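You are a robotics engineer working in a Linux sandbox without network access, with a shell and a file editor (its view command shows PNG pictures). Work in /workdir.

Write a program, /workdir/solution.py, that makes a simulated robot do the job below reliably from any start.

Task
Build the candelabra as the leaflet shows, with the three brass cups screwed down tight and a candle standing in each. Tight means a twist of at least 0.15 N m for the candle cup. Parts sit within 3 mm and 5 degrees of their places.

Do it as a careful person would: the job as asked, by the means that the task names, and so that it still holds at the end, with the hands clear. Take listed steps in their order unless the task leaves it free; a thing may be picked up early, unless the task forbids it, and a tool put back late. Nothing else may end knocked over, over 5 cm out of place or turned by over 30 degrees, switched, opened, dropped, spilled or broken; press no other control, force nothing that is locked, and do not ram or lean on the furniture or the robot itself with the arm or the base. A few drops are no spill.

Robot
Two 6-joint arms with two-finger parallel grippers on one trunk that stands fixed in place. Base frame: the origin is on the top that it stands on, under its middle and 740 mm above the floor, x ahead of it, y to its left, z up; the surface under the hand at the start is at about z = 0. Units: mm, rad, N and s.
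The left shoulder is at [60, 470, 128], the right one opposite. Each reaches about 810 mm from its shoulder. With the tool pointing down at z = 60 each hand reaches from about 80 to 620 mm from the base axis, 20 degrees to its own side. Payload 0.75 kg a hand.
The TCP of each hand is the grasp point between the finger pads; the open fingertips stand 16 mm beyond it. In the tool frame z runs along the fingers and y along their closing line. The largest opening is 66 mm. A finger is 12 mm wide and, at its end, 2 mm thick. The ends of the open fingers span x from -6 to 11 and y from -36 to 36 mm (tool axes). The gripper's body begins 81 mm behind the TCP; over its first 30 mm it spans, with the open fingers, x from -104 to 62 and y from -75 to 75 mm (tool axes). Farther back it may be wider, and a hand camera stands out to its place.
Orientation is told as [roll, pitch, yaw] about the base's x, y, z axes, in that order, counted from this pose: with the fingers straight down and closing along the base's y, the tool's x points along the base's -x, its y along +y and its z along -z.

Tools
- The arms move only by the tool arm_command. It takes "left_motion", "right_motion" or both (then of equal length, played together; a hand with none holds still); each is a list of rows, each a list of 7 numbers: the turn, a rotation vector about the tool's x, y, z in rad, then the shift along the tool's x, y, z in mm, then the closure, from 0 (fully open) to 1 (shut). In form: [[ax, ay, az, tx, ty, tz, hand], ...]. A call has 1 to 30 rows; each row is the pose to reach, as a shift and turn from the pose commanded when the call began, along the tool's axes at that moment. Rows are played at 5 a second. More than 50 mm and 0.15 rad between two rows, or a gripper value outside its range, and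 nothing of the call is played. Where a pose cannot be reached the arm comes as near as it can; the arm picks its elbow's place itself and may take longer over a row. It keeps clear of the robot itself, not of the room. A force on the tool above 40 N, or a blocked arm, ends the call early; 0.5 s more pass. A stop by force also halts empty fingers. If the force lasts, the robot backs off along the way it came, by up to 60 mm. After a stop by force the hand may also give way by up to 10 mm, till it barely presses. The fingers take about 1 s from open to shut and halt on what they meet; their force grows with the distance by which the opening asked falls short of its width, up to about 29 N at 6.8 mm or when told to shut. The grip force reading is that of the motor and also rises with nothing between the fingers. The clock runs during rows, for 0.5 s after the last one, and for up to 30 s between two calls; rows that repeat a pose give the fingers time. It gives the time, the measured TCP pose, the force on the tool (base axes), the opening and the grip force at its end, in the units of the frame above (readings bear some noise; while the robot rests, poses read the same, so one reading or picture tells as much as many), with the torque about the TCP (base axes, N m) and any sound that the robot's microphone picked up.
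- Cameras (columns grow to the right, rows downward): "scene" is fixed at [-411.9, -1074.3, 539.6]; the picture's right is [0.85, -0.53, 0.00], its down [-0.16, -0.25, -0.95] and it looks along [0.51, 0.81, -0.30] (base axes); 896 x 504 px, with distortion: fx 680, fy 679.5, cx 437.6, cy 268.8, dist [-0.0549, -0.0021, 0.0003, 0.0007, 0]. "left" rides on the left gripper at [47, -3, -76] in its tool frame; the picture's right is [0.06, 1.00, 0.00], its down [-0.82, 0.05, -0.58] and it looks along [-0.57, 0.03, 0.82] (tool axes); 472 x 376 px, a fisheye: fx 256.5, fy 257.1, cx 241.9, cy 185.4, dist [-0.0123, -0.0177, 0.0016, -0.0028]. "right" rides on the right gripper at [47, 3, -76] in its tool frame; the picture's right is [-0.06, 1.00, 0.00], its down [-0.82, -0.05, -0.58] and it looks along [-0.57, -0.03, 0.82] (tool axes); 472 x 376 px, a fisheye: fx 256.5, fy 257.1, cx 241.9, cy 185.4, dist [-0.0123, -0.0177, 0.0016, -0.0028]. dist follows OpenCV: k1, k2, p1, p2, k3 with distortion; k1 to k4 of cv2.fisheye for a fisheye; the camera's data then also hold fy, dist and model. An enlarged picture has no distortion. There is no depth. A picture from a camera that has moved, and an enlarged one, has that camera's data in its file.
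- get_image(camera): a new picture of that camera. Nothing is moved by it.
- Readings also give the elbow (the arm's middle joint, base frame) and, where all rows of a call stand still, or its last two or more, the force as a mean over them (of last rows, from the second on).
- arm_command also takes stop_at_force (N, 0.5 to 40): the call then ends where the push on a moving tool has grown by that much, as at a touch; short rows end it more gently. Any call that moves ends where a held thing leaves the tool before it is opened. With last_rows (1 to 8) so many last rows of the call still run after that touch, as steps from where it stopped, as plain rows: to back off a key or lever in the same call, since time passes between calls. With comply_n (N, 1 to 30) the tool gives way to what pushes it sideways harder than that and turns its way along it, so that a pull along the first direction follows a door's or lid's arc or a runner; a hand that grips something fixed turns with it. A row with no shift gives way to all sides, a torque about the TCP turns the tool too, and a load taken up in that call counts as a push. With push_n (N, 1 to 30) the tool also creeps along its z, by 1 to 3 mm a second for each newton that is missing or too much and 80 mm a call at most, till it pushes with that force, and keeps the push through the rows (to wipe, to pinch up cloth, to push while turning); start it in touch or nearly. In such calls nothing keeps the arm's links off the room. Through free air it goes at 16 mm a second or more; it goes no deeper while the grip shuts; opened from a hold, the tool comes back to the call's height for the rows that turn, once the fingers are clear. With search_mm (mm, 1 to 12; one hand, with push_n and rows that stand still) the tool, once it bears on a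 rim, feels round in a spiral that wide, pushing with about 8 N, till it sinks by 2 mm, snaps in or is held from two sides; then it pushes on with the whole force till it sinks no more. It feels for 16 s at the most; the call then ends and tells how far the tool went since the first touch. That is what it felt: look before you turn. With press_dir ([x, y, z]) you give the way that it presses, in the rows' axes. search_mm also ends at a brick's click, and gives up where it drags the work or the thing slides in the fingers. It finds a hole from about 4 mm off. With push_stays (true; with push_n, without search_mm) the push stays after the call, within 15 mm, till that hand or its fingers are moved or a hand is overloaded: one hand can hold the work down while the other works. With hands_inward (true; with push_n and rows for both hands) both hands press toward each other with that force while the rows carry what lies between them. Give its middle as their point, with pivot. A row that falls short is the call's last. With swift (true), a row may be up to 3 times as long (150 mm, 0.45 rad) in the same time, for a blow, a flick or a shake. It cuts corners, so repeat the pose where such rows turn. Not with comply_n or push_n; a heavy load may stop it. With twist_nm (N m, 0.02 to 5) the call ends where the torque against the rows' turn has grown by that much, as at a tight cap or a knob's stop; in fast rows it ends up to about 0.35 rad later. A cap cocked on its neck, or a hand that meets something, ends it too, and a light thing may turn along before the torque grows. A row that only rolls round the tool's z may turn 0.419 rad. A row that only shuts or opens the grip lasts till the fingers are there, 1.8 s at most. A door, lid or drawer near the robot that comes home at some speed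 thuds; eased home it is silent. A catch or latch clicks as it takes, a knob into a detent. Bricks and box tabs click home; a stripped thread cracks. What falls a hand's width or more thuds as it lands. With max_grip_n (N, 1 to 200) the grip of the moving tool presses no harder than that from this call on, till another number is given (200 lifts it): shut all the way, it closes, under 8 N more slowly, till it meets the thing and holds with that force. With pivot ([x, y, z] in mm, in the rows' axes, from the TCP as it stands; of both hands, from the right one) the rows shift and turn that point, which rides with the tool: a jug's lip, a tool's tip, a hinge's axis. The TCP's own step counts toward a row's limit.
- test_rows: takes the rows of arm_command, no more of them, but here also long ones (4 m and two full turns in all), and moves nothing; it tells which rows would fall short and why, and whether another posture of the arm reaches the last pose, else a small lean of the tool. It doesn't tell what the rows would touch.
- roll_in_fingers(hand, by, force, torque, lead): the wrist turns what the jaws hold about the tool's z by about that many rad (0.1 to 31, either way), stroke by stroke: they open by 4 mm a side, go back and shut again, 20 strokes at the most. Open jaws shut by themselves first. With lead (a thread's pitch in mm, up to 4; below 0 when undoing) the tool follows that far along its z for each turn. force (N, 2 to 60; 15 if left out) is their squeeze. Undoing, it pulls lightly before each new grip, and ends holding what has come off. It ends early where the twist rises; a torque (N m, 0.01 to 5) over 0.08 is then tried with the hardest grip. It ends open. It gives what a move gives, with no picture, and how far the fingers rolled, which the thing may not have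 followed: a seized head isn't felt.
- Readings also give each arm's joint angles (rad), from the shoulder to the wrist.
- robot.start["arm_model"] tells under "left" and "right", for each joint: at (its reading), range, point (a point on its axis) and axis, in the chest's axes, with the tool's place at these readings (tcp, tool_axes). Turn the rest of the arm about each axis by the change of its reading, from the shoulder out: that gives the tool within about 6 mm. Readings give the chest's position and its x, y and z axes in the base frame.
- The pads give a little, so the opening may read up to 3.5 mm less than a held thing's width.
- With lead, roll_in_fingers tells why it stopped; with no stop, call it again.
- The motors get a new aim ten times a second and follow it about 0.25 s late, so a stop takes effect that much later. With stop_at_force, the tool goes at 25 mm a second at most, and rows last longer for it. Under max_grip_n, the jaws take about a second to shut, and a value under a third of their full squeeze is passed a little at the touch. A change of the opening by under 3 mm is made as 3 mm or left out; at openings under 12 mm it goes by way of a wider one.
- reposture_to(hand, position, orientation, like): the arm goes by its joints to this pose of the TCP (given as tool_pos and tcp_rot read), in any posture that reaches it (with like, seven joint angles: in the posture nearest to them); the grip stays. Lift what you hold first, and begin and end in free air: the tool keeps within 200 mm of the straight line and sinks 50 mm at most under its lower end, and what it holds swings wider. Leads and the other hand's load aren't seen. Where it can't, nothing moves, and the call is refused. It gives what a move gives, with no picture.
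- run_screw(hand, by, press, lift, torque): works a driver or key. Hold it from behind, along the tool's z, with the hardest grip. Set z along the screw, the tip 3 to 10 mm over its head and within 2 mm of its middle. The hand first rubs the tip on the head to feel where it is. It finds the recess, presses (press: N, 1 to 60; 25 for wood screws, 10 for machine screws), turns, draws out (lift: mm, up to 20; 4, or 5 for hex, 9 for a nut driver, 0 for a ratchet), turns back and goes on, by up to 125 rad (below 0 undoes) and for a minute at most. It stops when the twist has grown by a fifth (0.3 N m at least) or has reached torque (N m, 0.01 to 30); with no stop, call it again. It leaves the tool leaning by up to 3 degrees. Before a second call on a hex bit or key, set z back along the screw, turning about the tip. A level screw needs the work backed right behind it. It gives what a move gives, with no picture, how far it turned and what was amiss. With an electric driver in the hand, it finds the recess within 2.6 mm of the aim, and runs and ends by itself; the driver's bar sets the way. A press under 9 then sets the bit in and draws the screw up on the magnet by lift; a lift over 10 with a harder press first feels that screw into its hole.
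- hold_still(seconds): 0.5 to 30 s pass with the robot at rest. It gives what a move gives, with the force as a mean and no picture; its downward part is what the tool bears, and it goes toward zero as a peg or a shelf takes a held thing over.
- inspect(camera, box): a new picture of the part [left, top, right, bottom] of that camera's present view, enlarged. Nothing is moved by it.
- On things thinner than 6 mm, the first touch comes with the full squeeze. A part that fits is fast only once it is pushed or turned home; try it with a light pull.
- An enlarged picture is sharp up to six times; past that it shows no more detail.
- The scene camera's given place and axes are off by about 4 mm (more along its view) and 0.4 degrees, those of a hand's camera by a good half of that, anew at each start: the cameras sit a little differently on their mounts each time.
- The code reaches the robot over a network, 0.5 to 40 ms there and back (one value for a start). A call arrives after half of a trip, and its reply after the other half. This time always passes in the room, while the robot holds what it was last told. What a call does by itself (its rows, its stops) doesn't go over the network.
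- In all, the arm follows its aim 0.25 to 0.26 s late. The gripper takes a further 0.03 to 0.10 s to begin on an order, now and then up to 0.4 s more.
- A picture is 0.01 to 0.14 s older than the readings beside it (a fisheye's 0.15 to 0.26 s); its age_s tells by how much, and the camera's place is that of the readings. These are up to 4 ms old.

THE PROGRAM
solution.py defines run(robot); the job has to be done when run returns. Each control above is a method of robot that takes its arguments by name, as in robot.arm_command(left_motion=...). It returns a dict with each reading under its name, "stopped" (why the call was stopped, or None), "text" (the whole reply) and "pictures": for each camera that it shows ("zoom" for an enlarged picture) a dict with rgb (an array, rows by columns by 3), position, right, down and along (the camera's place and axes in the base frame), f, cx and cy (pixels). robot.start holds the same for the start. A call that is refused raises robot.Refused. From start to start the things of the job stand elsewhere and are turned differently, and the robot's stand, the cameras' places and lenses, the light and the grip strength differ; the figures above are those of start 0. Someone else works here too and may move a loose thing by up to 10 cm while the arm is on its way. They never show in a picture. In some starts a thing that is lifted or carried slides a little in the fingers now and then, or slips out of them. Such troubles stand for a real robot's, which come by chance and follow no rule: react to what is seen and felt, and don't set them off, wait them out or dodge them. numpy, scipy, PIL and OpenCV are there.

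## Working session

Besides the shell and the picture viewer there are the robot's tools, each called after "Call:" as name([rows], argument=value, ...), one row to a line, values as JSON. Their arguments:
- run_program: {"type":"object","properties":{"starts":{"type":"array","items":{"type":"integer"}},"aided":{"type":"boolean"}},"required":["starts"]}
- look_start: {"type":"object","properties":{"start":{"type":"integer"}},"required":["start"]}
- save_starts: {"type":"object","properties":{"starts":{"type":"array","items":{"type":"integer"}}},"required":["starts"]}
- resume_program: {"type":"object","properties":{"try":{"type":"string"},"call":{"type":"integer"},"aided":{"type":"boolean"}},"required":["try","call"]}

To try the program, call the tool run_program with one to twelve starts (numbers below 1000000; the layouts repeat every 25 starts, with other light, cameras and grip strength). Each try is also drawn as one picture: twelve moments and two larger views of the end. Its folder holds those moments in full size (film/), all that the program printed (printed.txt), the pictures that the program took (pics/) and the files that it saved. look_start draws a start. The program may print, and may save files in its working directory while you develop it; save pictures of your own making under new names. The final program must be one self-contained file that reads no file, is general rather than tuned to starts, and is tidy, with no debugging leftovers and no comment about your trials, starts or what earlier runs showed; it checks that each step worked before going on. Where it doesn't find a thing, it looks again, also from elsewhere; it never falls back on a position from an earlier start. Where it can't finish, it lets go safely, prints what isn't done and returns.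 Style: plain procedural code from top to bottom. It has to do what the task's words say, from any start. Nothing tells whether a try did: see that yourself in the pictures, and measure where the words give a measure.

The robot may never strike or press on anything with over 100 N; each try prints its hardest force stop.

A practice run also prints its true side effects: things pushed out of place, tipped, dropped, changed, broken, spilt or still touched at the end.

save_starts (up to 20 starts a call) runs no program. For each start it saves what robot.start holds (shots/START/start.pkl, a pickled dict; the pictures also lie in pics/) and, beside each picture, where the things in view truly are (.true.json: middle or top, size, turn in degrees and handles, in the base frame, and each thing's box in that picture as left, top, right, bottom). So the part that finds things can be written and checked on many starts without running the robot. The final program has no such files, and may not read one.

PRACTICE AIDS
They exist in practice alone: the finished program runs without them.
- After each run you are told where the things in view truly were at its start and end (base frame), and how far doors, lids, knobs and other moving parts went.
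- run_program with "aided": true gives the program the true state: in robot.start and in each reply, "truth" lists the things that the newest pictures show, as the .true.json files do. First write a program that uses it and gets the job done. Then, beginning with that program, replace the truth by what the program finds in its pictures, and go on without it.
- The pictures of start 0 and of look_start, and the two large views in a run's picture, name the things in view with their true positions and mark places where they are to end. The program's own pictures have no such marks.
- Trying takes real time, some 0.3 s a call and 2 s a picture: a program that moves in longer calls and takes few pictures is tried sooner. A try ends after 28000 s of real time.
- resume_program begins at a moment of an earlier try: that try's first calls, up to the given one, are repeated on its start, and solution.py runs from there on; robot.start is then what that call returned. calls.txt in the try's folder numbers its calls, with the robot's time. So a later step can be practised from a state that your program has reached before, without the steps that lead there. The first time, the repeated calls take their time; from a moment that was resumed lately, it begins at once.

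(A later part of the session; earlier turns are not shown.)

```bash
cd /workdir; d=runs/$(ls runs | tail -1); grep -n "grip foot" $d/log.txt; sed -n '/grip foot/,$p' $d/log.txt | grep -v "see#.*ok\|try " | cut -c1-170 | head -120
```

```text
30:[44] grip foot cost 1.9 11.459155902616466
[44] grip foot cost 1.9 11.459155902616466
[53]    home [0.6 2.3 4. ] [-0.3  0.1  0.2]
[54]    home [-2.5 -2.4 -0.5] [-0.4 -0.1 -0.5]
[56]    home [ 1.7  4.1 -2.1] [0.3 0.  0.8]
[57]    home [-3.8 -2.5  0.3] [ 0.1  0.6 -0.9]
[58]    home [ 4.1  2.4 -2. ] [ 0.3 -0.1  0.6]
[60]    home [-3.9 -2.6 -2. ] [-0.1  0.2 -0.8]
[61]    home [3.3 0.5 1.6] [-0.  -0.3  0.7]
[62]    home [-2.2 -1.7 -0.9] [-0.2  0.3 -0.5]
[64] gap 7.6 21.1
[64] hold [-0.8  1.1 -0.8] [-0.3 -0.4  0.2]
[66] hold [-1.8  0.5 -0.7] [ 0.1 -0.9  0.2]
[70]    home [ 2.1  1.4 -1.7] [-0.3  0.3 -0.2]
[71]    home [-1.3 -1.4  2.4] [ 0.2 -0.3  0.1]
[83]  see#29 r stem NO q0.50 s1 sh1.0 mv[ 0.8 -0.2  3.5][ 2.8  3.7 -0.9] d406 err[-40.4   4.2  -0.6] true[245.0, -250.0, 50.0] tilt0 yaw180.0
[83]  see#30 r stem NO q0.49 s1 sh1.0 mv[ 0.8 -0.1  3.4][ 2.8  3.5 -0.7] d406 err[-40.4   4.2  -0.6] true[245.0, -250.0, 50.0] tilt0 yaw180.0
[83]  see#31 r stem NO q0.02 s0 sh1.0 mv[ 2.8 -0.7  0.1][-1.2 -1.2 -0.4] d394 err[-58.5 -52.5  -1.4] true[245.0, -250.0, 50.0] tilt0 yaw180.0
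[83]  see#32 r stem NO q0.02 s0 sh1.0 mv[ 1.7 -0.  -0.3][-0.9 -1.  -0.3] d393 err[-58.5 -52.5  -1.4] true[245.0, -250.0, 50.0] tilt0 yaw180.0
[83]  see#33 r stem NO q0.03 s1 sh1.0 mv[5.  0.6 2.8][ 2.  -0.5 -1.8] d454 err[ 73.9 -90.6  -1.4] true[245.0, -250.0, 50.0] tilt0 yaw180.0
[83]  see#34 r stem NO q0.03 s1 sh1.0 mv[5.1 0.4 2.7][ 1.8 -0.7 -1.8] d454 err[ 73.9 -90.6  -1.4] true[245.0, -250.0, 50.0] tilt0 yaw180.0
[83]  see#35 r stem NO q0.03 s1 sh1.0 mv[5.  0.1 0.9][-1.1 -1.7 -0.9] d455 err[ 79.2 -40.3  -1.8] true[245.0, -250.0, 50.0] tilt0 yaw180.0
[83]  see#36 r stem NO q0.04 s1 sh1.0 mv[ 5.1 -0.1  0.8][-1.6 -1.9 -0.8] d455 err[ 79.2 -40.3  -1.8] true[245.0, -250.0, 50.0] tilt0 yaw180.0
[83]  see#38 r collar NO q0.07 s1 sh1.0 mv[-1.6 -3.7 -3.6][-0.  -0.1 -0. ] d452 err[27.4 50.4 -3.6] true[252.0, -307.0, 19.0] tilt0 yaw171.0
[83]  see#39 r collar NO q0.07 s1 sh1.0 mv[-1.6 -3.7 -3.4][-0.  -0.1 -0. ] d453 err[27.4 50.4 -3.6] true[252.0, -307.0, 19.0] tilt0 yaw171.0
[95]  see#52 r candle NO err[  8.  -24.5   2.7] true[415.0, -285.0, 78.0] tilt0 yaw180.0
[95]  see#54 r candle NO err[  9.1 -24.8  -6.4] true[415.0, -285.0, 78.0] tilt0 yaw180.0
[118] grip stem cost 2.9 34.37746770784939
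[126]    home [ 0.2 -0.5  0.9] [-0.2  0.1  0.1]
[128]    home [-1.7  0.4 -0.4] [-0.3  0.1  0.1]
[129]    home [ 1.  -0.3 -0.8] [-0.   0.2 -0. ]
[130]    home [-1.8 -0.6  0.1] [-0.5 -0.2  0. ]
[131]    home [1.5 0.9 0. ] [0.6 0.4 0.2]
[132]    home [-1.3  0.3  1. ] [ 0.2 -0.5 -0.6]
[134] gap 50.9 20.9
[134] hold [-0.2  0.   1.2] [-0.1  0.4  0. ]
[136] hold [-0.3  0.   1.1] [-0.  -0.3 -0. ]
[145]   offset [  2.7   0.  133. ] [-0.1  0. ] sd [0.5 0.4 0.8] [4.7, 16.1, 1.5]
[146]   offset [ -3.6  -0.5 135.2] [0.1 0.3] sd [0.6 0.4 0.8] [1.0, 3.5, -4.5]
[147]   offset [  2.2   0.6 138.5] [ 0.2 -0.8] sd [0.6 0.5 0.9] [-2.4, -6.1, -4.2]
[149]   offset [ -1.8  -0.3 138.1] [-0.6  0.2] sd [0.6 0.5 0.9] [2.2, 5.2, 2.9]
[150]   offset [  0.9  -0.1 136.9] [ 0.5 -0.5] sd [0.7 0.5 0.9] [-1.7, -3.1, -1.0]
[150]   offset [  0.9  -0.2 137. ] [ 0.6 -0.5] sd [0.4 0.3 0.6] [-1.7, -3.1, -1.0]
[152]   offset [ -1.3  -0.7 123.9] [ 0.1 -0.2] sd [0.5 0.4 0.8] [0.5, 1.4, 2.5]
[152]   offset [ -1.3  -0.9 123.4] [ 0.  -0.3] sd [0.4 0.4 0.6] [0.5, 1.4, 2.5]
[155]   offset [-0.5 -1.  95.4] [-0.1 -0.3] sd [0.6 0.5 0.8] [0.1, 0.5, 3.3]
[156]   offset [-0.9 -0.3 63.3] [-0.1  0.2] sd [0.7 0.6 0.9] [1.3, 0.4, 3.1]
[158]   offset [-0.6  0.7 35.7] [ 0.2 -0.6] sd [0.8 0.7 1. ] [-1.0, 2.8, 3.9]
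[160]   offset [-1.1  0.6  3.3] [ 0.1 -0.3] sd [0.9 0.8 1.1] [0.0, -2.3, 2.4]
[161]   offset [-0.4  0.4  0.1] [-0.1 -0.2] sd [0.9 0.8 1.1] [1.9, 4.5, 4.9]
[164] placed stem [-0.1 -0.6 -0.2] [ 0. -0.]
[164] grip collar cost 1.8 17.188733853924703
[173]    home [ 1.  -0.4  1.2] [ 0.2 -0.5  0.4]
[175]    home [-0.6 -0.7 -0.1] [-0.2  0.3  0.3]
[177]    home [-0.5  0.1 -0.8] [-0.1 -0.  -0.2]
[178] gap 27.0 20.9
[178] hold [-0.4 -0.1 -0.7] [ 0.2  0.2 -0.5]
[181] hold [-0.4 -0.  -0.7] [ 0.2  0.1 -0.5]
[187]  see#91 r stem NO q0.44 s0 sh1.0 mv[-0.1 -0.2 -0.2][ 0.1  0.  -0. ] d202 err[-0.4 -0.2 -0.7] true[262.0, 39.0, 72.0] tilt0 yaw-129.0
[189]  see#94 r stem NO q0.47 s0 sh1.0 mv[-0.1 -0.1 -0.2][ 0.1 -0.  -0. ] d184 err[-0.4 -0.  -0.7] true[262.0, 39.0, 72.0] tilt0 yaw-129.0
[191]   offset [ 0.   0.3 62.7] [-0.1 -0.3] sd [0.5 0.4 0.7] [7.9, 16.7, 4.6]
[191]  see#97 r stem NO q0.49 s0 sh1.0 mv[-0.1 -0.3  0. ][0.  0.  0.1] d186 err[-0.4 -0.  -0.7] true[262.0, 39.0, 72.0] tilt0 yaw-129.0
[191]   offset [-0.1  0.  62.4] [-0.1 -0.3] sd [0.3 0.3 0.5] [7.9, 16.7, 4.6]
[194]   offset [-0.5 -0.8 45.6] [-0.1  0. ] sd [0.5 0.4 0.7] [4.6, 9.3, 2.8]
[194]  see#100 r stem NO q0.50 s0 sh1.0 mv[-0.  -0.  -0.1][-0.   0.1  0. ] d171 err[-0.4 -0.  -0.8] true[262.0, 39.0, 72.0] tilt0 yaw-129.0
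[194]   offset [ 0.4  0.2 45.4] [0.8 1.1] sd [0.4 0.4 0.6] [4.6, 9.3, 2.8]
[196]   offset [ 0.  -0.6 26.8] [-0.  -0.5] sd [0.7 0.6 0.9] [7.1, 17.2, 2.7]
[198]   offset [-0.2 -0.3 12.1] [-0.5 -0.6] sd [0.7 0.6 0.9] [2.1, 2.9, 3.7]
[200]   offset [-0.5 -0.4 -0.1] [ 0.2 -0.2] sd [0.8 0.6 1. ] [-1.1, -2.7, 6.4]
[203]  see#103 r stem NO q0.47 s1 sh1.0 mv[ 0.1 -0.2 -0.4][ 0.2  0.  -0. ] d167 err[ 0.6 -0.1 -0.8] true[261.0, 39.0, 72.0] tilt0 yaw-129.0
[203] placed collar [-0.3 -0.1 -0.7] [0. 0.]
[203] grip arm cost 2.4 17.188733853924703
[213]    home [-1.5 -1.1  1. ] [ 0.3 -0.3 -0. ]
[216]    home [-0.7  0.3  0.2] [-0.3  0.1  0.2]
[217]    home [-0.4  1.4 -0.6] [ 0.4  0.2 -0.2]
[218]    home [-0.1 -2.   0.4] [-0.7  0.2  0.3]
[220]    home [-0.   2.2  0.1] [ 0.5 -0.2 -0.1]
[221] gap 23.9 21.6
[221]  see#108 r arm NO q0.35 s0 sh0.7 mv[ 1.   0.1 -0.2][ 0.1  0.1 -0.1] d93 err[-2.2 -1.1 -1.1] true[321.0, -309.0, 42.0] tilt0 yaw-83.0
[221] hold [-3.2 -1.2  1.1] [ 0.3 -0.7 -0.4]
[223]  see#109 r arm NO q0.37 s0 sh0.6 mv[ 1.   0.1 -0.1][ 0.2  0.  -0.1] d93 err[-1.7 -0.9 -1.5] true[319.0, -309.0, 70.0] tilt1 yaw-83.0
[223] hold [-3.2 -1.2  1.1] [ 0.3 -0.7 -0.4]
[230]  see#111 r stem NO q0.49 s0 sh1.0 mv[ 0.2 -0.1 -0.5][0.1 0.  0. ] d213 err[ 0.8  0.1 -0.8] true[261.0, 39.0, 72.0] tilt0 yaw-129.0
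[230]  see#113 r arm NO q0.35 s0 sh0.6 mv[ 0.9  0.1 -0.3][ 0.1  0.  -0. ] d93 err[ 0.9 -0.6 -0.4] true[259.0, 44.0, 197.0] tilt0 yaw32.0
[233]  see#115 r stem NO q0.42 s0 sh1.0 mv[ 0.1 -0.1 -0.2][0.1 0.1 0. ] d189 err[ 0.8  0.2 -0.8] true[261.0, 39.0, 72.0] tilt0 yaw-129.0
[233]  see#117 r arm NO q0.35 s0 sh0.6 mv[ 0.9  0.1 -0.2][ 0.1  0.  -0.1] d93 err[ 1.1 -0.9 -1.1] true[265.0, 39.0, 171.0] tilt1 yaw32.0
[235]   offset [-3.4  0.7 46.2] [0.1 0.3] sd [1.5 1.4 1.5] [7.9, 18.9, 1.9]
[236]   offset [ 4.  -1.2 47.7] [-0.  -0.3] sd [1.5 1.4 1.5] [2.4, 7.6, -4.3]
[237]   offset [-4.3  0.5 49. ] [0.1 0. ] sd [1.5 1.4 1.5] [-1.5, -5.0, -6.8]
[238]   offset [ 4.6 -1.7 48.6] [-0.1 -0.2] sd [1.5 1.4 1.5] [2.2, 6.5, 2.9]
[240]   offset [-4.1  1.  48.7] [-0.2 -0.1] sd [1.6 1.4 1.5] [-1.3, -2.8, -2.9]
[240]  see#119 r stem NO q0.48 s0 sh1.0 mv[ 0.  -0.2 -0.3][ 0. -0. -0.] d193 err[ 0.8  0.2 -0.8] true[261.0, 39.0, 72.0] tilt0 yaw-129.0
[240]  see#121 r arm NO q0.35 s0 sh0.6 mv[ 1.   0.1 -0.2][ 0.1  0.1 -0. ] d93 err[ 0.7 -0.3 -0.4] true[257.0, 41.0, 174.0] tilt0 yaw33.0
[240]   offset [-4.   0.9 48.6] [-0.1 -0. ] sd [1.5 1.3 1.4] [-1.3, -2.8, -2.9]
[243]   offset [ 1.6 -0.8 32.3] [-0.   0.1] sd [1.5 1.4 1.5] [1.7, 6.3, 3.7]
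[243]  see#123 r stem NO q0.45 s0 sh1.0 mv[ 0.1 -0.2 -0.3][-0.   0.1  0. ] d176 err[ 0.8  0.2 -0.8] true[261.0, 39.0, 72.0] tilt0 yaw-129.0
[243]  see#125 r arm NO q0.38 s0 sh0.6 mv[ 0.9  0.2 -0.2][ 0.   0.1 -0. ] d93 err[ 1.4 -0.3 -1.1] true[262.0, 39.0, 158.0] tilt1 yaw32.0
[243]   offset [ 1.7 -1.  31.9] [0.1 0.1] sd [1.6 1.6 1.7] [1.7, 6.3, 3.7]
[245]   offset [ 0.9 -0.7  4.2] [-0.2 -0.2] sd [1.7 1.6 1.8] [2.5, 5.4, 2.2]
[246]   offset [ 0.4 -0.5  0.6] [-0.  -0.3] sd [1.7 1.6 1.8] [0.5, 2.8, 2.5]
[250]  see#127 r stem NO q0.43 s0 sh1.0 mv[-0.   0.1 -0.7][ 0.   0.4 -0.4] d190 err[ 0.6 -0.1 -0.8] true[261.0, 39.0, 72.0] tilt0 yaw-129.0
[250]  see#129 r arm NO q0.43 s0 sh0.7 mv[ 0.2 -0.7  0.3][ 0.   0.5 -0.5] d133 err[ 0.6 -0.6  0. ] true[261.0, 40.0, 125.0] tilt0 yaw32.0
[250] placed arm [0. 0. 0.] [ 0. -0.]
left offsets [-24.    2.6  -4.9  66.2   9.6 -20.1] [ 0.8 -2.1 -1.9] cam [-0.9 -1.3  0.7] bias [-13.9  -8.   16.1  11.2 -21.1 -16.7]
right offsets [ 26.6   4.4  -5.3 -98.5  11.8 -57.9] [-1.   5.6 -3. ] cam [-3.7  1.   4.5] bias [ 14.1 -12.5  22.  -12.4 -21.3  11.4]
foot [261.7  39.4   0. ] [-0.  0.]
pan [247.4 265.5  11.9] [-0. -0.]
pan [248.4 435.1  11. ] [-0.  0.]
pan [274.2 343.4  11.5] [0. 0.]
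cup [331.7 349.9  12. ] [ 0.  -0.1]
cup [330.5 265.2  13.8] [ 0. -0.]
cup [332.1 434.5  12. ] [0. 0.]
arm [261.6  39.4 123. ] [-0. -0.]
collar [261.1  39.1 108.4] [0.  0.1]
candle [ 414.8 -285.3    6.8] [ 0.  -0.1]
candle [ 414.5 -345.7    6.9] [ 0.  -0.1]
candle [ 414.7 -285.1   -1.6] [ 0.1 -0.1]
stem [261.6  38.9  33.7] [-0. -0.]
```

```bash
cd /workdir; ls; ls dev; cat dev/build.sh; wc -l dev/p*.py dev/dbg.py dev/x1.py; cat dev/p1.py dev/p2.py
```

```text
__pycache__
dev
pics
runs
shots
solution.py
start0
__pycache__
a.png
an1.pkl
an1.py
an2.py
an2_10.pkl
an2_10.png
an2_15.pkl
an2_15.png
an2_22.pkl
an2_22.png
an2_3.pkl
an2_3.png
an3.py
b.png
build.sh
dbg.py
exp1.py
exp2.py
exp3.py
exp4.py
exp5.py
geo.py
lib0.py
m0.png
m12.png
m18.png
m24.png
m6.png
mont.py
p1.py
p1_old.py
p2.py
p3.py
p4.py
p5.py
p6.py
plot.py
prof.pkl
prof.py
t1.py
tab.py
tab.txt
vis0.py
x1.py
#!/bin/bash
# build.sh X : development build with dev/X.py as the job
cd /workdir; cat dev/p1.py dev/p2.py dev/p3.py dev/p4.py dev/p5.py $(ls dev/p6.py 2>/dev/null) dev/dbg.py dev/$1.py > solution.py; python3 -m py_compile solution.py
  145 dev/p1.py
  150 dev/p1_old.py
  198 dev/p2.py
  261 dev/p3.py
  246 dev/p4.py
  103 dev/p5.py
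  201 dev/p6.py
   20 dev/plot.py
   96 dev/prof.py
   80 dev/dbg.py
   33 dev/x1.py
 1533 total
import time

import cv2
import numpy as np
from scipy.spatial.transform import Rotation

UP = np.array([0.0, 0.0, 1.0])

# ---------------------------------------------------------------- the kit's shapes

# Sections of the turned parts in mm. A row: radius, height, the line seen at that corner, the outline of
# the side that follows (0 none, 1 any contrast, 2 china on a warmer ground) and that side's colour
# (0 unseen, 1 brass, 2 china, 3 blue).
SECTIONS = {
    'foot': [(0, 0, 0, 0, 0), (62, 0, 1, 1, 1), (62, 5.9, 1, 1, 1), (59.8, 7.2, 2, 2, 2), (58, 13, 0, 2, 2),
             (55.9, 17.4, 0, 2, 2), (48.2, 23.4, 0, 2, 2), (40.1, 28.2, 0, 2, 2), (30, 31.8, 0, 2, 2),
             (18, 34, 0, 0, 2), (4, 34, 0, 0, 0), (0, 34, 0, 0, 0)],
    'rod': [(0, 34, 0, 0, 0), (4, 34, 1, 1, 0), (4, 153, 1, 0, 0), (3.9, 153.1, 0, 1, 0), (3.9, 163.2, 0, 1, 0),
            (3, 166, 1, 0, 0), (0, 166, 0, 0, 0)],
    'stem': [(4.8, 2, 0, 0, 0), (5.7, 0, 0, 0, 0), (17, 0, 1, 1, 2), (17, 4, 1, 1, 2), (13, 8, 0, 2, 2),
             (17.5, 13.3, 0, 2, 2), (21.7, 19.8, 0, 2, 2), (25.1, 28.2, 0, 2, 2), (26.1, 35.5, 0, 2, 2),
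             (24.8, 44.6, 0, 2, 2), (21.4, 52, 0, 2, 2), (16.3, 57.8, 0, 2, 2), (12, 61.3, 0, 1, 2),
             (12, 69.5, 0, 1, 2), (14, 72, 1, 1, 2), (14, 75, 1, 0, 2), (5.7, 75, 1, 0, 0), (4.8, 73, 0, 0, 0)],
    'collar': [(4.8, 2, 0, 0, 0), (5.5, 0, 0, 0, 0), (11, 0, 1, 1, 1), (14, 3, 1, 1, 1), (14, 11, 1, 1, 1),
               (11, 14, 1, 0, 1), (5.5, 14, 1, 0, 0), (4.8, 12, 0, 0, 0)],
    'hub': [(4.8, 2, 0, 0, 0), (5.5, 0, 0, 0, 0), (11, 0, 1, 1, 1), (13, 2, 1, 1, 1), (13, 28, 1, 1, 1),
            (11, 30, 1, 0, 1), (5.5, 30, 1, 0, 0), (4.8, 28, 1, 0, 0)],
    'stud': [(0, -12, 0, 0, 0), (5, -12, 1, 1, 1), (11, -4, 1, 1, 1), (11, 0, 1, 0, 1), (3.8, 0, 1, 1, 1),
             (3.8, 11, 0, 1, 1), (2.9, 13, 1, 0, 1), (0, 13, 0, 0, 0)],
    'tube': [(0, -5.5, 0, 0, 0), (4, -5.5, 0, 0, 0), (4, -5, 0, 0, 0), (4, -4.9, 0, 1, 1), (4, 4.9, 0, 0, 0),
             (4, 5.5, 0, 0, 0), (0, 5.5, 0, 0, 0)],
    'pan': [(4.4, 0, 0, 0, 0), (13.3, 0, 1, 1, 0), (13.9, 2.4, 0, 1, 0), (24.6, 5.8, 0, 1, 3), (26, 7.5, 0, 1, 3),
            (26, 13, 1, 0, 3), (23.9, 13, 1, 0, 3), (22.4, 8.4, 1, 0, 2), (13, 5.6, 0, 0, 2), (4.4, 5.4, 1, 0, 0)],
    'cup': [(3.4, 9, 0, 0, 0), (3.4, 0, 0, 0, 0), (8.8, 0, 1, 1, 1), (8.8, 2.5, 0, 1, 1), (7.6, 5, 0, 1, 1),
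            (7.6, 9, 0, 1, 1), (14, 12, 1, 1, 1), (14, 32, 0, 1, 1), (15, 33, 1, 1, 1), (15, 36, 1, 0, 1),
            (12.7, 36, 1, 0, 1), (11, 34, 1, 0, 1), (11, 15, 1, 0, 1), (0, 15, 0, 0, 0), (0, 9, 0, 0, 0)],
    'candle': [(0, 0, 0, 0, 0), (9.5, 0, 1, 1, 3), (10.5, 1.5, 0, 1, 3), (10.5, 117.5, 0, 1, 3), (8, 132.5, 0, 1, 3),
               (2.8, 140, 1, 0, 3), (0, 140, 0, 0, 0)],
}
# The middle line of a branch of the brass arm (out from the hub, height), and the seats of its studs.
BRANCH = np.array([(13, 14.5), (24, 16.4), (33.3, 12.4), (41.9, 2), (49.8, -9.3), (58.6, -17.6), (67.7, -20.4),
                   (78.2, -17), (86.3, -9.5), (90, 1)])
STUDS = np.array([(90.0, 0, 14), (-90.0, 0, 14)])


def turn(vector):
    return Rotation.from_rotvec(vector).as_matrix()


def turn_of(matrix):
    return Rotation.from_matrix(matrix).as_rotvec()


def unit(v):
    return v / np.maximum(np.linalg.norm(v, axis=-1, keepdims=True), 1e-9)


def skew(v):
    return np.array([[0, -v[2], v[1]], [v[2], 0, -v[0]], [-v[1], v[0], 0]])


def make_shape(section):
    """A section with its sides' directions, and its solid both as a mask of 8 cells a mm and as a stack of discs."""
    rows = np.array(section, float)
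    low = rows[:, 1].min() - 1
    mask = np.zeros((int((rows[:, 1].max() + 2 - low) * 8), int((rows[:, 0].max() + 2) * 8)), np.uint8)
    cv2.fillPoly(mask, [np.int32(np.round((rows[:, :2] - [0, low]) * 128))], 1, shift=4)
    mask = cv2.erode(mask, np.ones((5, 5), np.uint8), borderType=cv2.BORDER_REPLICATE)
    side = np.roll(rows[:, :2], -1, 0) - rows[:, :2]
    slabs = [(max(r, r + dr), z, z + dz) for (r, z), (dr, dz) in zip(rows[:, :2], side) if dz > 0.9]
    return dict(rows=rows, side=side, normal=unit(side[:, ::-1] * [1, -1]), mask=mask > 0, low=low, slabs=slabs,
                middle=UP * (rows[:, 1].max() + rows[:, 1].min()) / 2,
                radius=np.hypot(rows[:, 0].max(), np.ptp(rows[:, 1]) / 2))


def make_parts(kind):
    """The turned shapes that a thing consists of, each with its place and axes in the thing."""
    if kind != 'arm':
        return [(make_shape(SECTIONS[name]), np.zeros(3), np.eye(3)) for name in ([kind, 'rod'] if kind == 'foot' else [kind])]
    hub, stud, tube = (make_shape(SECTIONS[name]) for name in ('hub', 'stud', 'tube'))
    parts = [(hub, np.zeros(3), np.eye(3))] + [(stud, seat, np.eye(3)) for seat in STUDS]
    for sign in (1, -1):
        for (x, z), (dx, dz) in zip((BRANCH[1:] + BRANCH[:-1]) / 2, np.diff(BRANCH, axis=0)):
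            parts.append((tube, np.array([sign * x, 0, z]), turn([0, np.arctan2(sign * dx, dz), 0])))
    return parts


PARTS = {kind: make_parts(kind) for kind in ('foot', 'stem', 'collar', 'arm', 'pan', 'cup', 'candle')}


def hidden(shape, points, eye):
    """Which points the shape hides from the eye (all in the shape's frame)."""
    ray = unit(eye - points)
    near = ((shape['middle'] - points) * ray).sum(1)
    half = shape['radius'] ** 2 - ((shape['middle'] - points) ** 2).sum(1) + near ** 2
    result = np.zeros(len(points), bool)
    k = np.flatnonzero((half > 0) & (near > -shape['radius']))
    first = np.maximum(near[k] - np.sqrt(half[k]), 0.3)
    last = np.clip(near[k] + np.sqrt(half[k]), first, np.linalg.norm(eye - points[k], axis=1))
    steps = first[:, None] + (last - first)[:, None] * np.linspace(0, 1, int(min(90, 3 * shape['radius'])))
    x, y, z = (points[k, i, None] + ray[k, i, None] * steps for i in range(3))
    mask = shape['mask']
    column = np.minimum((np.hypot(x, y) * 8 + 0.5).astype(int), mask.shape[1] - 1)
    row = np.clip(((z - shape['low']) * 8 + 0.5).astype(int), 0, mask.shape[0] - 1)
    result[k] = mask[row, column].any(1)
    return result


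def outline(shape, eye, step):
    """Samples of a shape as the eye sees it. A row: point, tangent, outward normal, kind (1, 2: an edge; below 0: a colour)."""
    rows, side, normal = shape['rows'], shape['side'], shape['normal']
    far, bearing = np.hypot(eye[0], eye[1]), np.arctan2(eye[1], eye[0])
    found = []

    def add(i, part, angle, along_side, kind, outward):
        part, angle = np.broadcast_arrays(part, angle)
        c, s, one = np.cos(angle), np.sin(angle), np.ones(len(angle))
        r, z = (rows[i, :2] + side[i] * part[:, None]).T
        tangent = [side[i, 0] * c, side[i, 0] * s, side[i, 1] * one] if along_side else [-s, c, 0 * one]
        found.append(np.c_[r * c, r * s, z, *tangent, outward[0] * c, outward[0] * s, outward[1] * one, kind * one])

    def facing(i, angle):
        return normal[i, 0] * (far * np.cos(angle - bearing) - rows[i, 0]) + normal[i, 1] * (eye[2] - rows[i, 1]) > 0

    for i, (r, z, line, edge, colour) in enumerate(rows):
        length = np.hypot(*side[i])
        if r > 0:
            count = int(max(12, 2 * np.pi * r / step))
            angle = bearing + (np.arange(count) + 0.5) * 2 * np.pi / count
            before, after = facing(i - 1, angle), facing(i, angle)
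            kind = line or edge or rows[i - 1, 3]
            convex = normal[i - 1] @ side[i] < 0
            if kind:
                add(i, 0.0, angle[((before != after) & convex) | (before & after & (line > 0))], False, kind, normal[i - 1] + normal[i])
        if edge and abs(normal[i, 0]) > 1e-3 and length > 0.4 * step:
            cosine = (r - normal[i, 1] * (eye[2] - z) / normal[i, 0]) / max(far, 1e-6)
            count = max(1, round(length / step))
            for sign in (1, -1) if abs(cosine) < 1 else ():
                add(i, (np.arange(count) + 0.5) / count, bearing + sign * np.arccos(cosine), True, edge, normal[i])
        count = int(length * np.pi * (2 * r + side[i, 0]) / (3 * step) ** 2) if colour else 0
        if count:
            part, angle = (np.arange(count) + 0.5) / count, np.arange(count) * 2.4
            front = facing(i, angle)
            add(i, part[front], angle[front], False, -colour, normal[i])
    return np.vstack(found)


# ---------------------------------------------------------------- the arms' geometry

SHOULDERS = {'left': np.array([60.0, 470, 128]), 'right': np.array([60.0, -470, 128])}
MIRRORS = {'left': np.array([-1, 1, 1, -1, 1, -1]), 'right': np.ones(6)}
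ELBOW, FOREARM, WRIST = np.array([59.55, 0, 300]), 300.0, 199.72
LOWEST = np.array([-2.95, -1.75, 0.1, -2.95, -1.75, -2.95])
HIGHEST = np.array([2.95, 1.18, 2.9, 2.95, 2.14, 2.95])
DOWN = np.diag([-1.0, 1, -1])


def about_y(angle):
    c, s = np.cos(angle), np.sin(angle)
    return np.array([[c, 0, s], [0, 1, 0], [-s, 0, c]])


def about_z(angle):
    c, s = np.cos(angle), np.sin(angle)
    return np.array([[c, -s, 0], [s, c, 0], [0, 0, 1]])


def chain(side, q):
    """The tool's place and axes at joint angles q, and a point on each joint's axis and that axis."""
    upper = about_z(q[0]) @ about_y(q[1])
    fore = upper @ about_y(q[2])
    palm = fore @ about_z(q[3]) @ about_y(q[4])
    shoulder = SHOULDERS[side]
    elbow = shoulder + upper @ ELBOW
    wrist = elbow + fore[:, 2] * FOREARM
    return (wrist + palm[:, 2] * WRIST, palm @ about_z(q[5]), np.array([shoulder, shoulder, elbow, wrist, wrist, wrist]),
            np.array([UP, upper[:, 1], fore[:, 1], fore[:, 2], palm[:, 1], palm[:, 2]]))


def solve(side, place, axes, near):
    """The joint angles for a tool pose, with the wrist bent as at near; None where it is out of reach."""
    wrist = place - WRIST * axes[:, 2] - SHOULDERS[side]
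    upper, crank = np.linalg.norm(ELBOW), np.arctan2(ELBOW[0], ELBOW[2])
    cosine = (wrist @ wrist - upper ** 2 - FOREARM ** 2) / (2 * upper * FOREARM)
    if abs(cosine) > 1:
        return None
    bend = np.arccos(cosine)
    waist = np.arctan2(wrist[1], wrist[0])
    lift = np.arctan2(np.hypot(*wrist[:2]), wrist[2]) - np.arctan2(FOREARM * np.sin(bend), upper + FOREARM * cosine) - crank
    m = (about_z(waist) @ about_y(lift + bend + crank)).T @ axes
    both = [np.array([waist, lift, bend + crank, np.arctan2(s * m[1, 2], s * m[0, 2]), s * np.arccos(np.clip(m[2, 2], -1, 1)),
                      np.arctan2(s * m[2, 1], -s * m[2, 0])]) for s in (1, -1)]
    return min(both, key=lambda q: np.abs(q - near)[3:5].sum())


# ---------------------------------------------------------------- what the robot believes

# One Kalman filter holds every uncertain quantity: for each hand its joints' offsets (fixed ones and
# ones that wander with the posture) and the shift of its base, and the pose of each camera and thing
# in the frame of whatever carries it (a hand, another thing or the table).
state = {}
hands = {}
things = []
WANDER = 0.0015


def enlist(entry, sigmas):
    size = len(state['cov'])
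    state['cov'] = np.pad(state['cov'], (0, len(sigmas)))
    entry['at'] = slice(size, size + len(sigmas))
    state['cov'][entry['at'], entry['at']] = np.diag(np.square(sigmas))
    state['entries'].append(entry)
    return entry


def true_joints(hand, q):
    return q + hand['error'][:6] + hand['error'][6:12]


def lever(place, axes):
    """Maps a small shift and turn of a frame at place, given along axes, to a twist about the base's origin."""
    return np.block([[axes, skew(place) @ axes], [np.zeros((3, 3)), axes]])


def pose_of(frame):
    """A frame's place and axes in the base frame."""
    if frame is None:
        return np.zeros(3), np.eye(3)
    if 'joints' in frame:
        place, axes = chain(frame['side'], true_joints(frame, frame['joints']))[:2]
        return place + frame['error'][12:], axes
    place, axes = pose_of(frame['on'])
    return place + axes @ frame['place'], axes @ frame['axes']


def slopes_of(frame):
    """How a frame's pose depends on the filter's quantities."""
    if frame is None:
        return np.zeros((6, len(state['cov'])))
    if 'joints' in frame:
        points, axes = chain(frame['side'], true_joints(frame, frame['joints']))[2:]
        twists = np.r_[np.cross(points + frame['error'][12:], axes).T, axes.T]
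        slopes = slopes_of(None)
        slopes[:, frame['at']] = np.c_[twists, twists, np.eye(6, 3)]
        return slopes
    slopes = slopes_of(frame['on'])
    slopes[:, frame['at']] += lever(pose_of(frame)[0], pose_of(frame['on'])[1])
    return slopes


def relative(frame, other, point=np.zeros(3)):
    """A point of frame and frame's axes as seen from other, with their slopes."""
    (place, axes), (origin, view) = pose_of(frame), pose_of(other)
    place = place + axes @ point
    slopes = np.linalg.solve(lever(place, view), slopes_of(frame) - slopes_of(other))
    return view.T @ (place - origin), view.T @ axes, slopes


def amend(change):
    for entry in state['entries']:
        step = change[entry['at']]
        if 'joints' in entry:
            entry['error'] = entry['error'] + step
        else:
            entry['place'], entry['axes'] = entry['place'] + step[:3], turn(step[3:]) @ entry['axes']


def learn(frame, other, point, place, axes, weights, extra=0.0):
    """Takes in that frame's point and axes were found at place and axes as seen from other; weights whiten that."""
    total = np.zeros(len(state['cov']))
    for _ in range(3):
        now, now_axes, slopes = relative(frame, other, point)
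        slopes = weights @ slopes
        miss = weights @ np.r_[place - now, turn_of(axes @ now_axes.T)] + extra + slopes @ total
        spread = state['cov'] @ slopes.T
        gain = np.linalg.solve(slopes @ spread + np.eye(len(weights)), spread.T).T
        amend(gain @ miss - total)
        total = gain @ miss
    cov = state['cov'] - gain @ spread.T
    state['cov'] = (cov + cov.T) / 2


def loosen(thing, sigmas):
    """Allows for an unseen move of a thing, along the axes of what carries it."""
    state['cov'][thing['at'], thing['at']] += np.diag(np.square(sigmas))


def settle(thing, on, place, axes, sigmas):
    """Says anew where a thing is, forgetting what was known of it."""
    thing.update(on=on, place=np.array(place, float), axes=axes)
    state['cov'][thing['at']] = 0
    state['cov'][:, thing['at']] = 0
    loosen(thing, sigmas)


def hand_over(thing, on):
    """From now on the thing moves with another carrier."""
    place, axes, slopes = relative(thing, on)
    change = np.eye(len(state['cov']))
    change[thing['at']] = slopes
    state['cov'] = change @ state['cov'] @ change.T
    thing.update(on=on, place=place, axes=axes)


def new_thing(kind):
    return enlist(dict(kind=kind, on=None, place=np.zeros(3), axes=np.eye(3), sunk=-99), [1.0] * 6)


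def note_joints(hand, q):
    keep = np.exp(-np.linalg.norm(q - hand['joints']) / 0.6 - 0.003)
    wander = np.arange(hand['at'].start + 6, hand['at'].start + 12)
    state['cov'][wander] *= keep
    state['cov'][:, wander] *= keep
    state['cov'][wander, wander] += WANDER ** 2 * (1 - keep ** 2)
    hand['error'][6:12] *= keep
    hand['joints'] = q


def read_pose(reply, side):
    return np.array(reply[side + '_tool_pos']), Rotation.from_euler('xyz', reply[side + '_tcp_rot']).as_matrix() @ DOWN


def read_joints(reply, side):
    return np.array(reply[side + '_joint angles'])[[0, 1, 3, 4, 5, 6]] * MIRRORS[side]


def camera_axes(picture):
    return np.array([picture['right'], picture['down'], picture['along']], float).T


def begin(robot):
    state.clear()
    state.update(robot=robot, cov=np.zeros((0, 0)), entries=[], fixtures=[])
    things.clear()
    for side in SHOULDERS:
        place, axes = read_pose(robot.start, side)
        picture = robot.start['pictures'][side]
        hand = hands[side] = dict(side=side, joints=read_joints(robot.start, side), error=np.zeros(15), lens=picture, tint=np.ones(3),
                                  mount=(axes.T @ (picture['position'] - place), axes.T @ camera_axes(picture)),
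                                  aim=(place, DOWN), closure=0.0, gap=robot.start[side + '_finger_gap'],
                                  bias=np.array([0, -7, 10, 0, -18, 0]) * 1e-3, reply=robot.start)
        enlist(hand, [0.035, 0.012, 0.015, 0.08, 0.03, 0.05] + [WANDER] * 6 + [4.0, 4.0, 2.5])
        hand['camera'] = enlist(dict(on=hand, place=hand['mount'][0], axes=hand['mount'][1]), [1.8] * 3 + [0.004] * 3)
```

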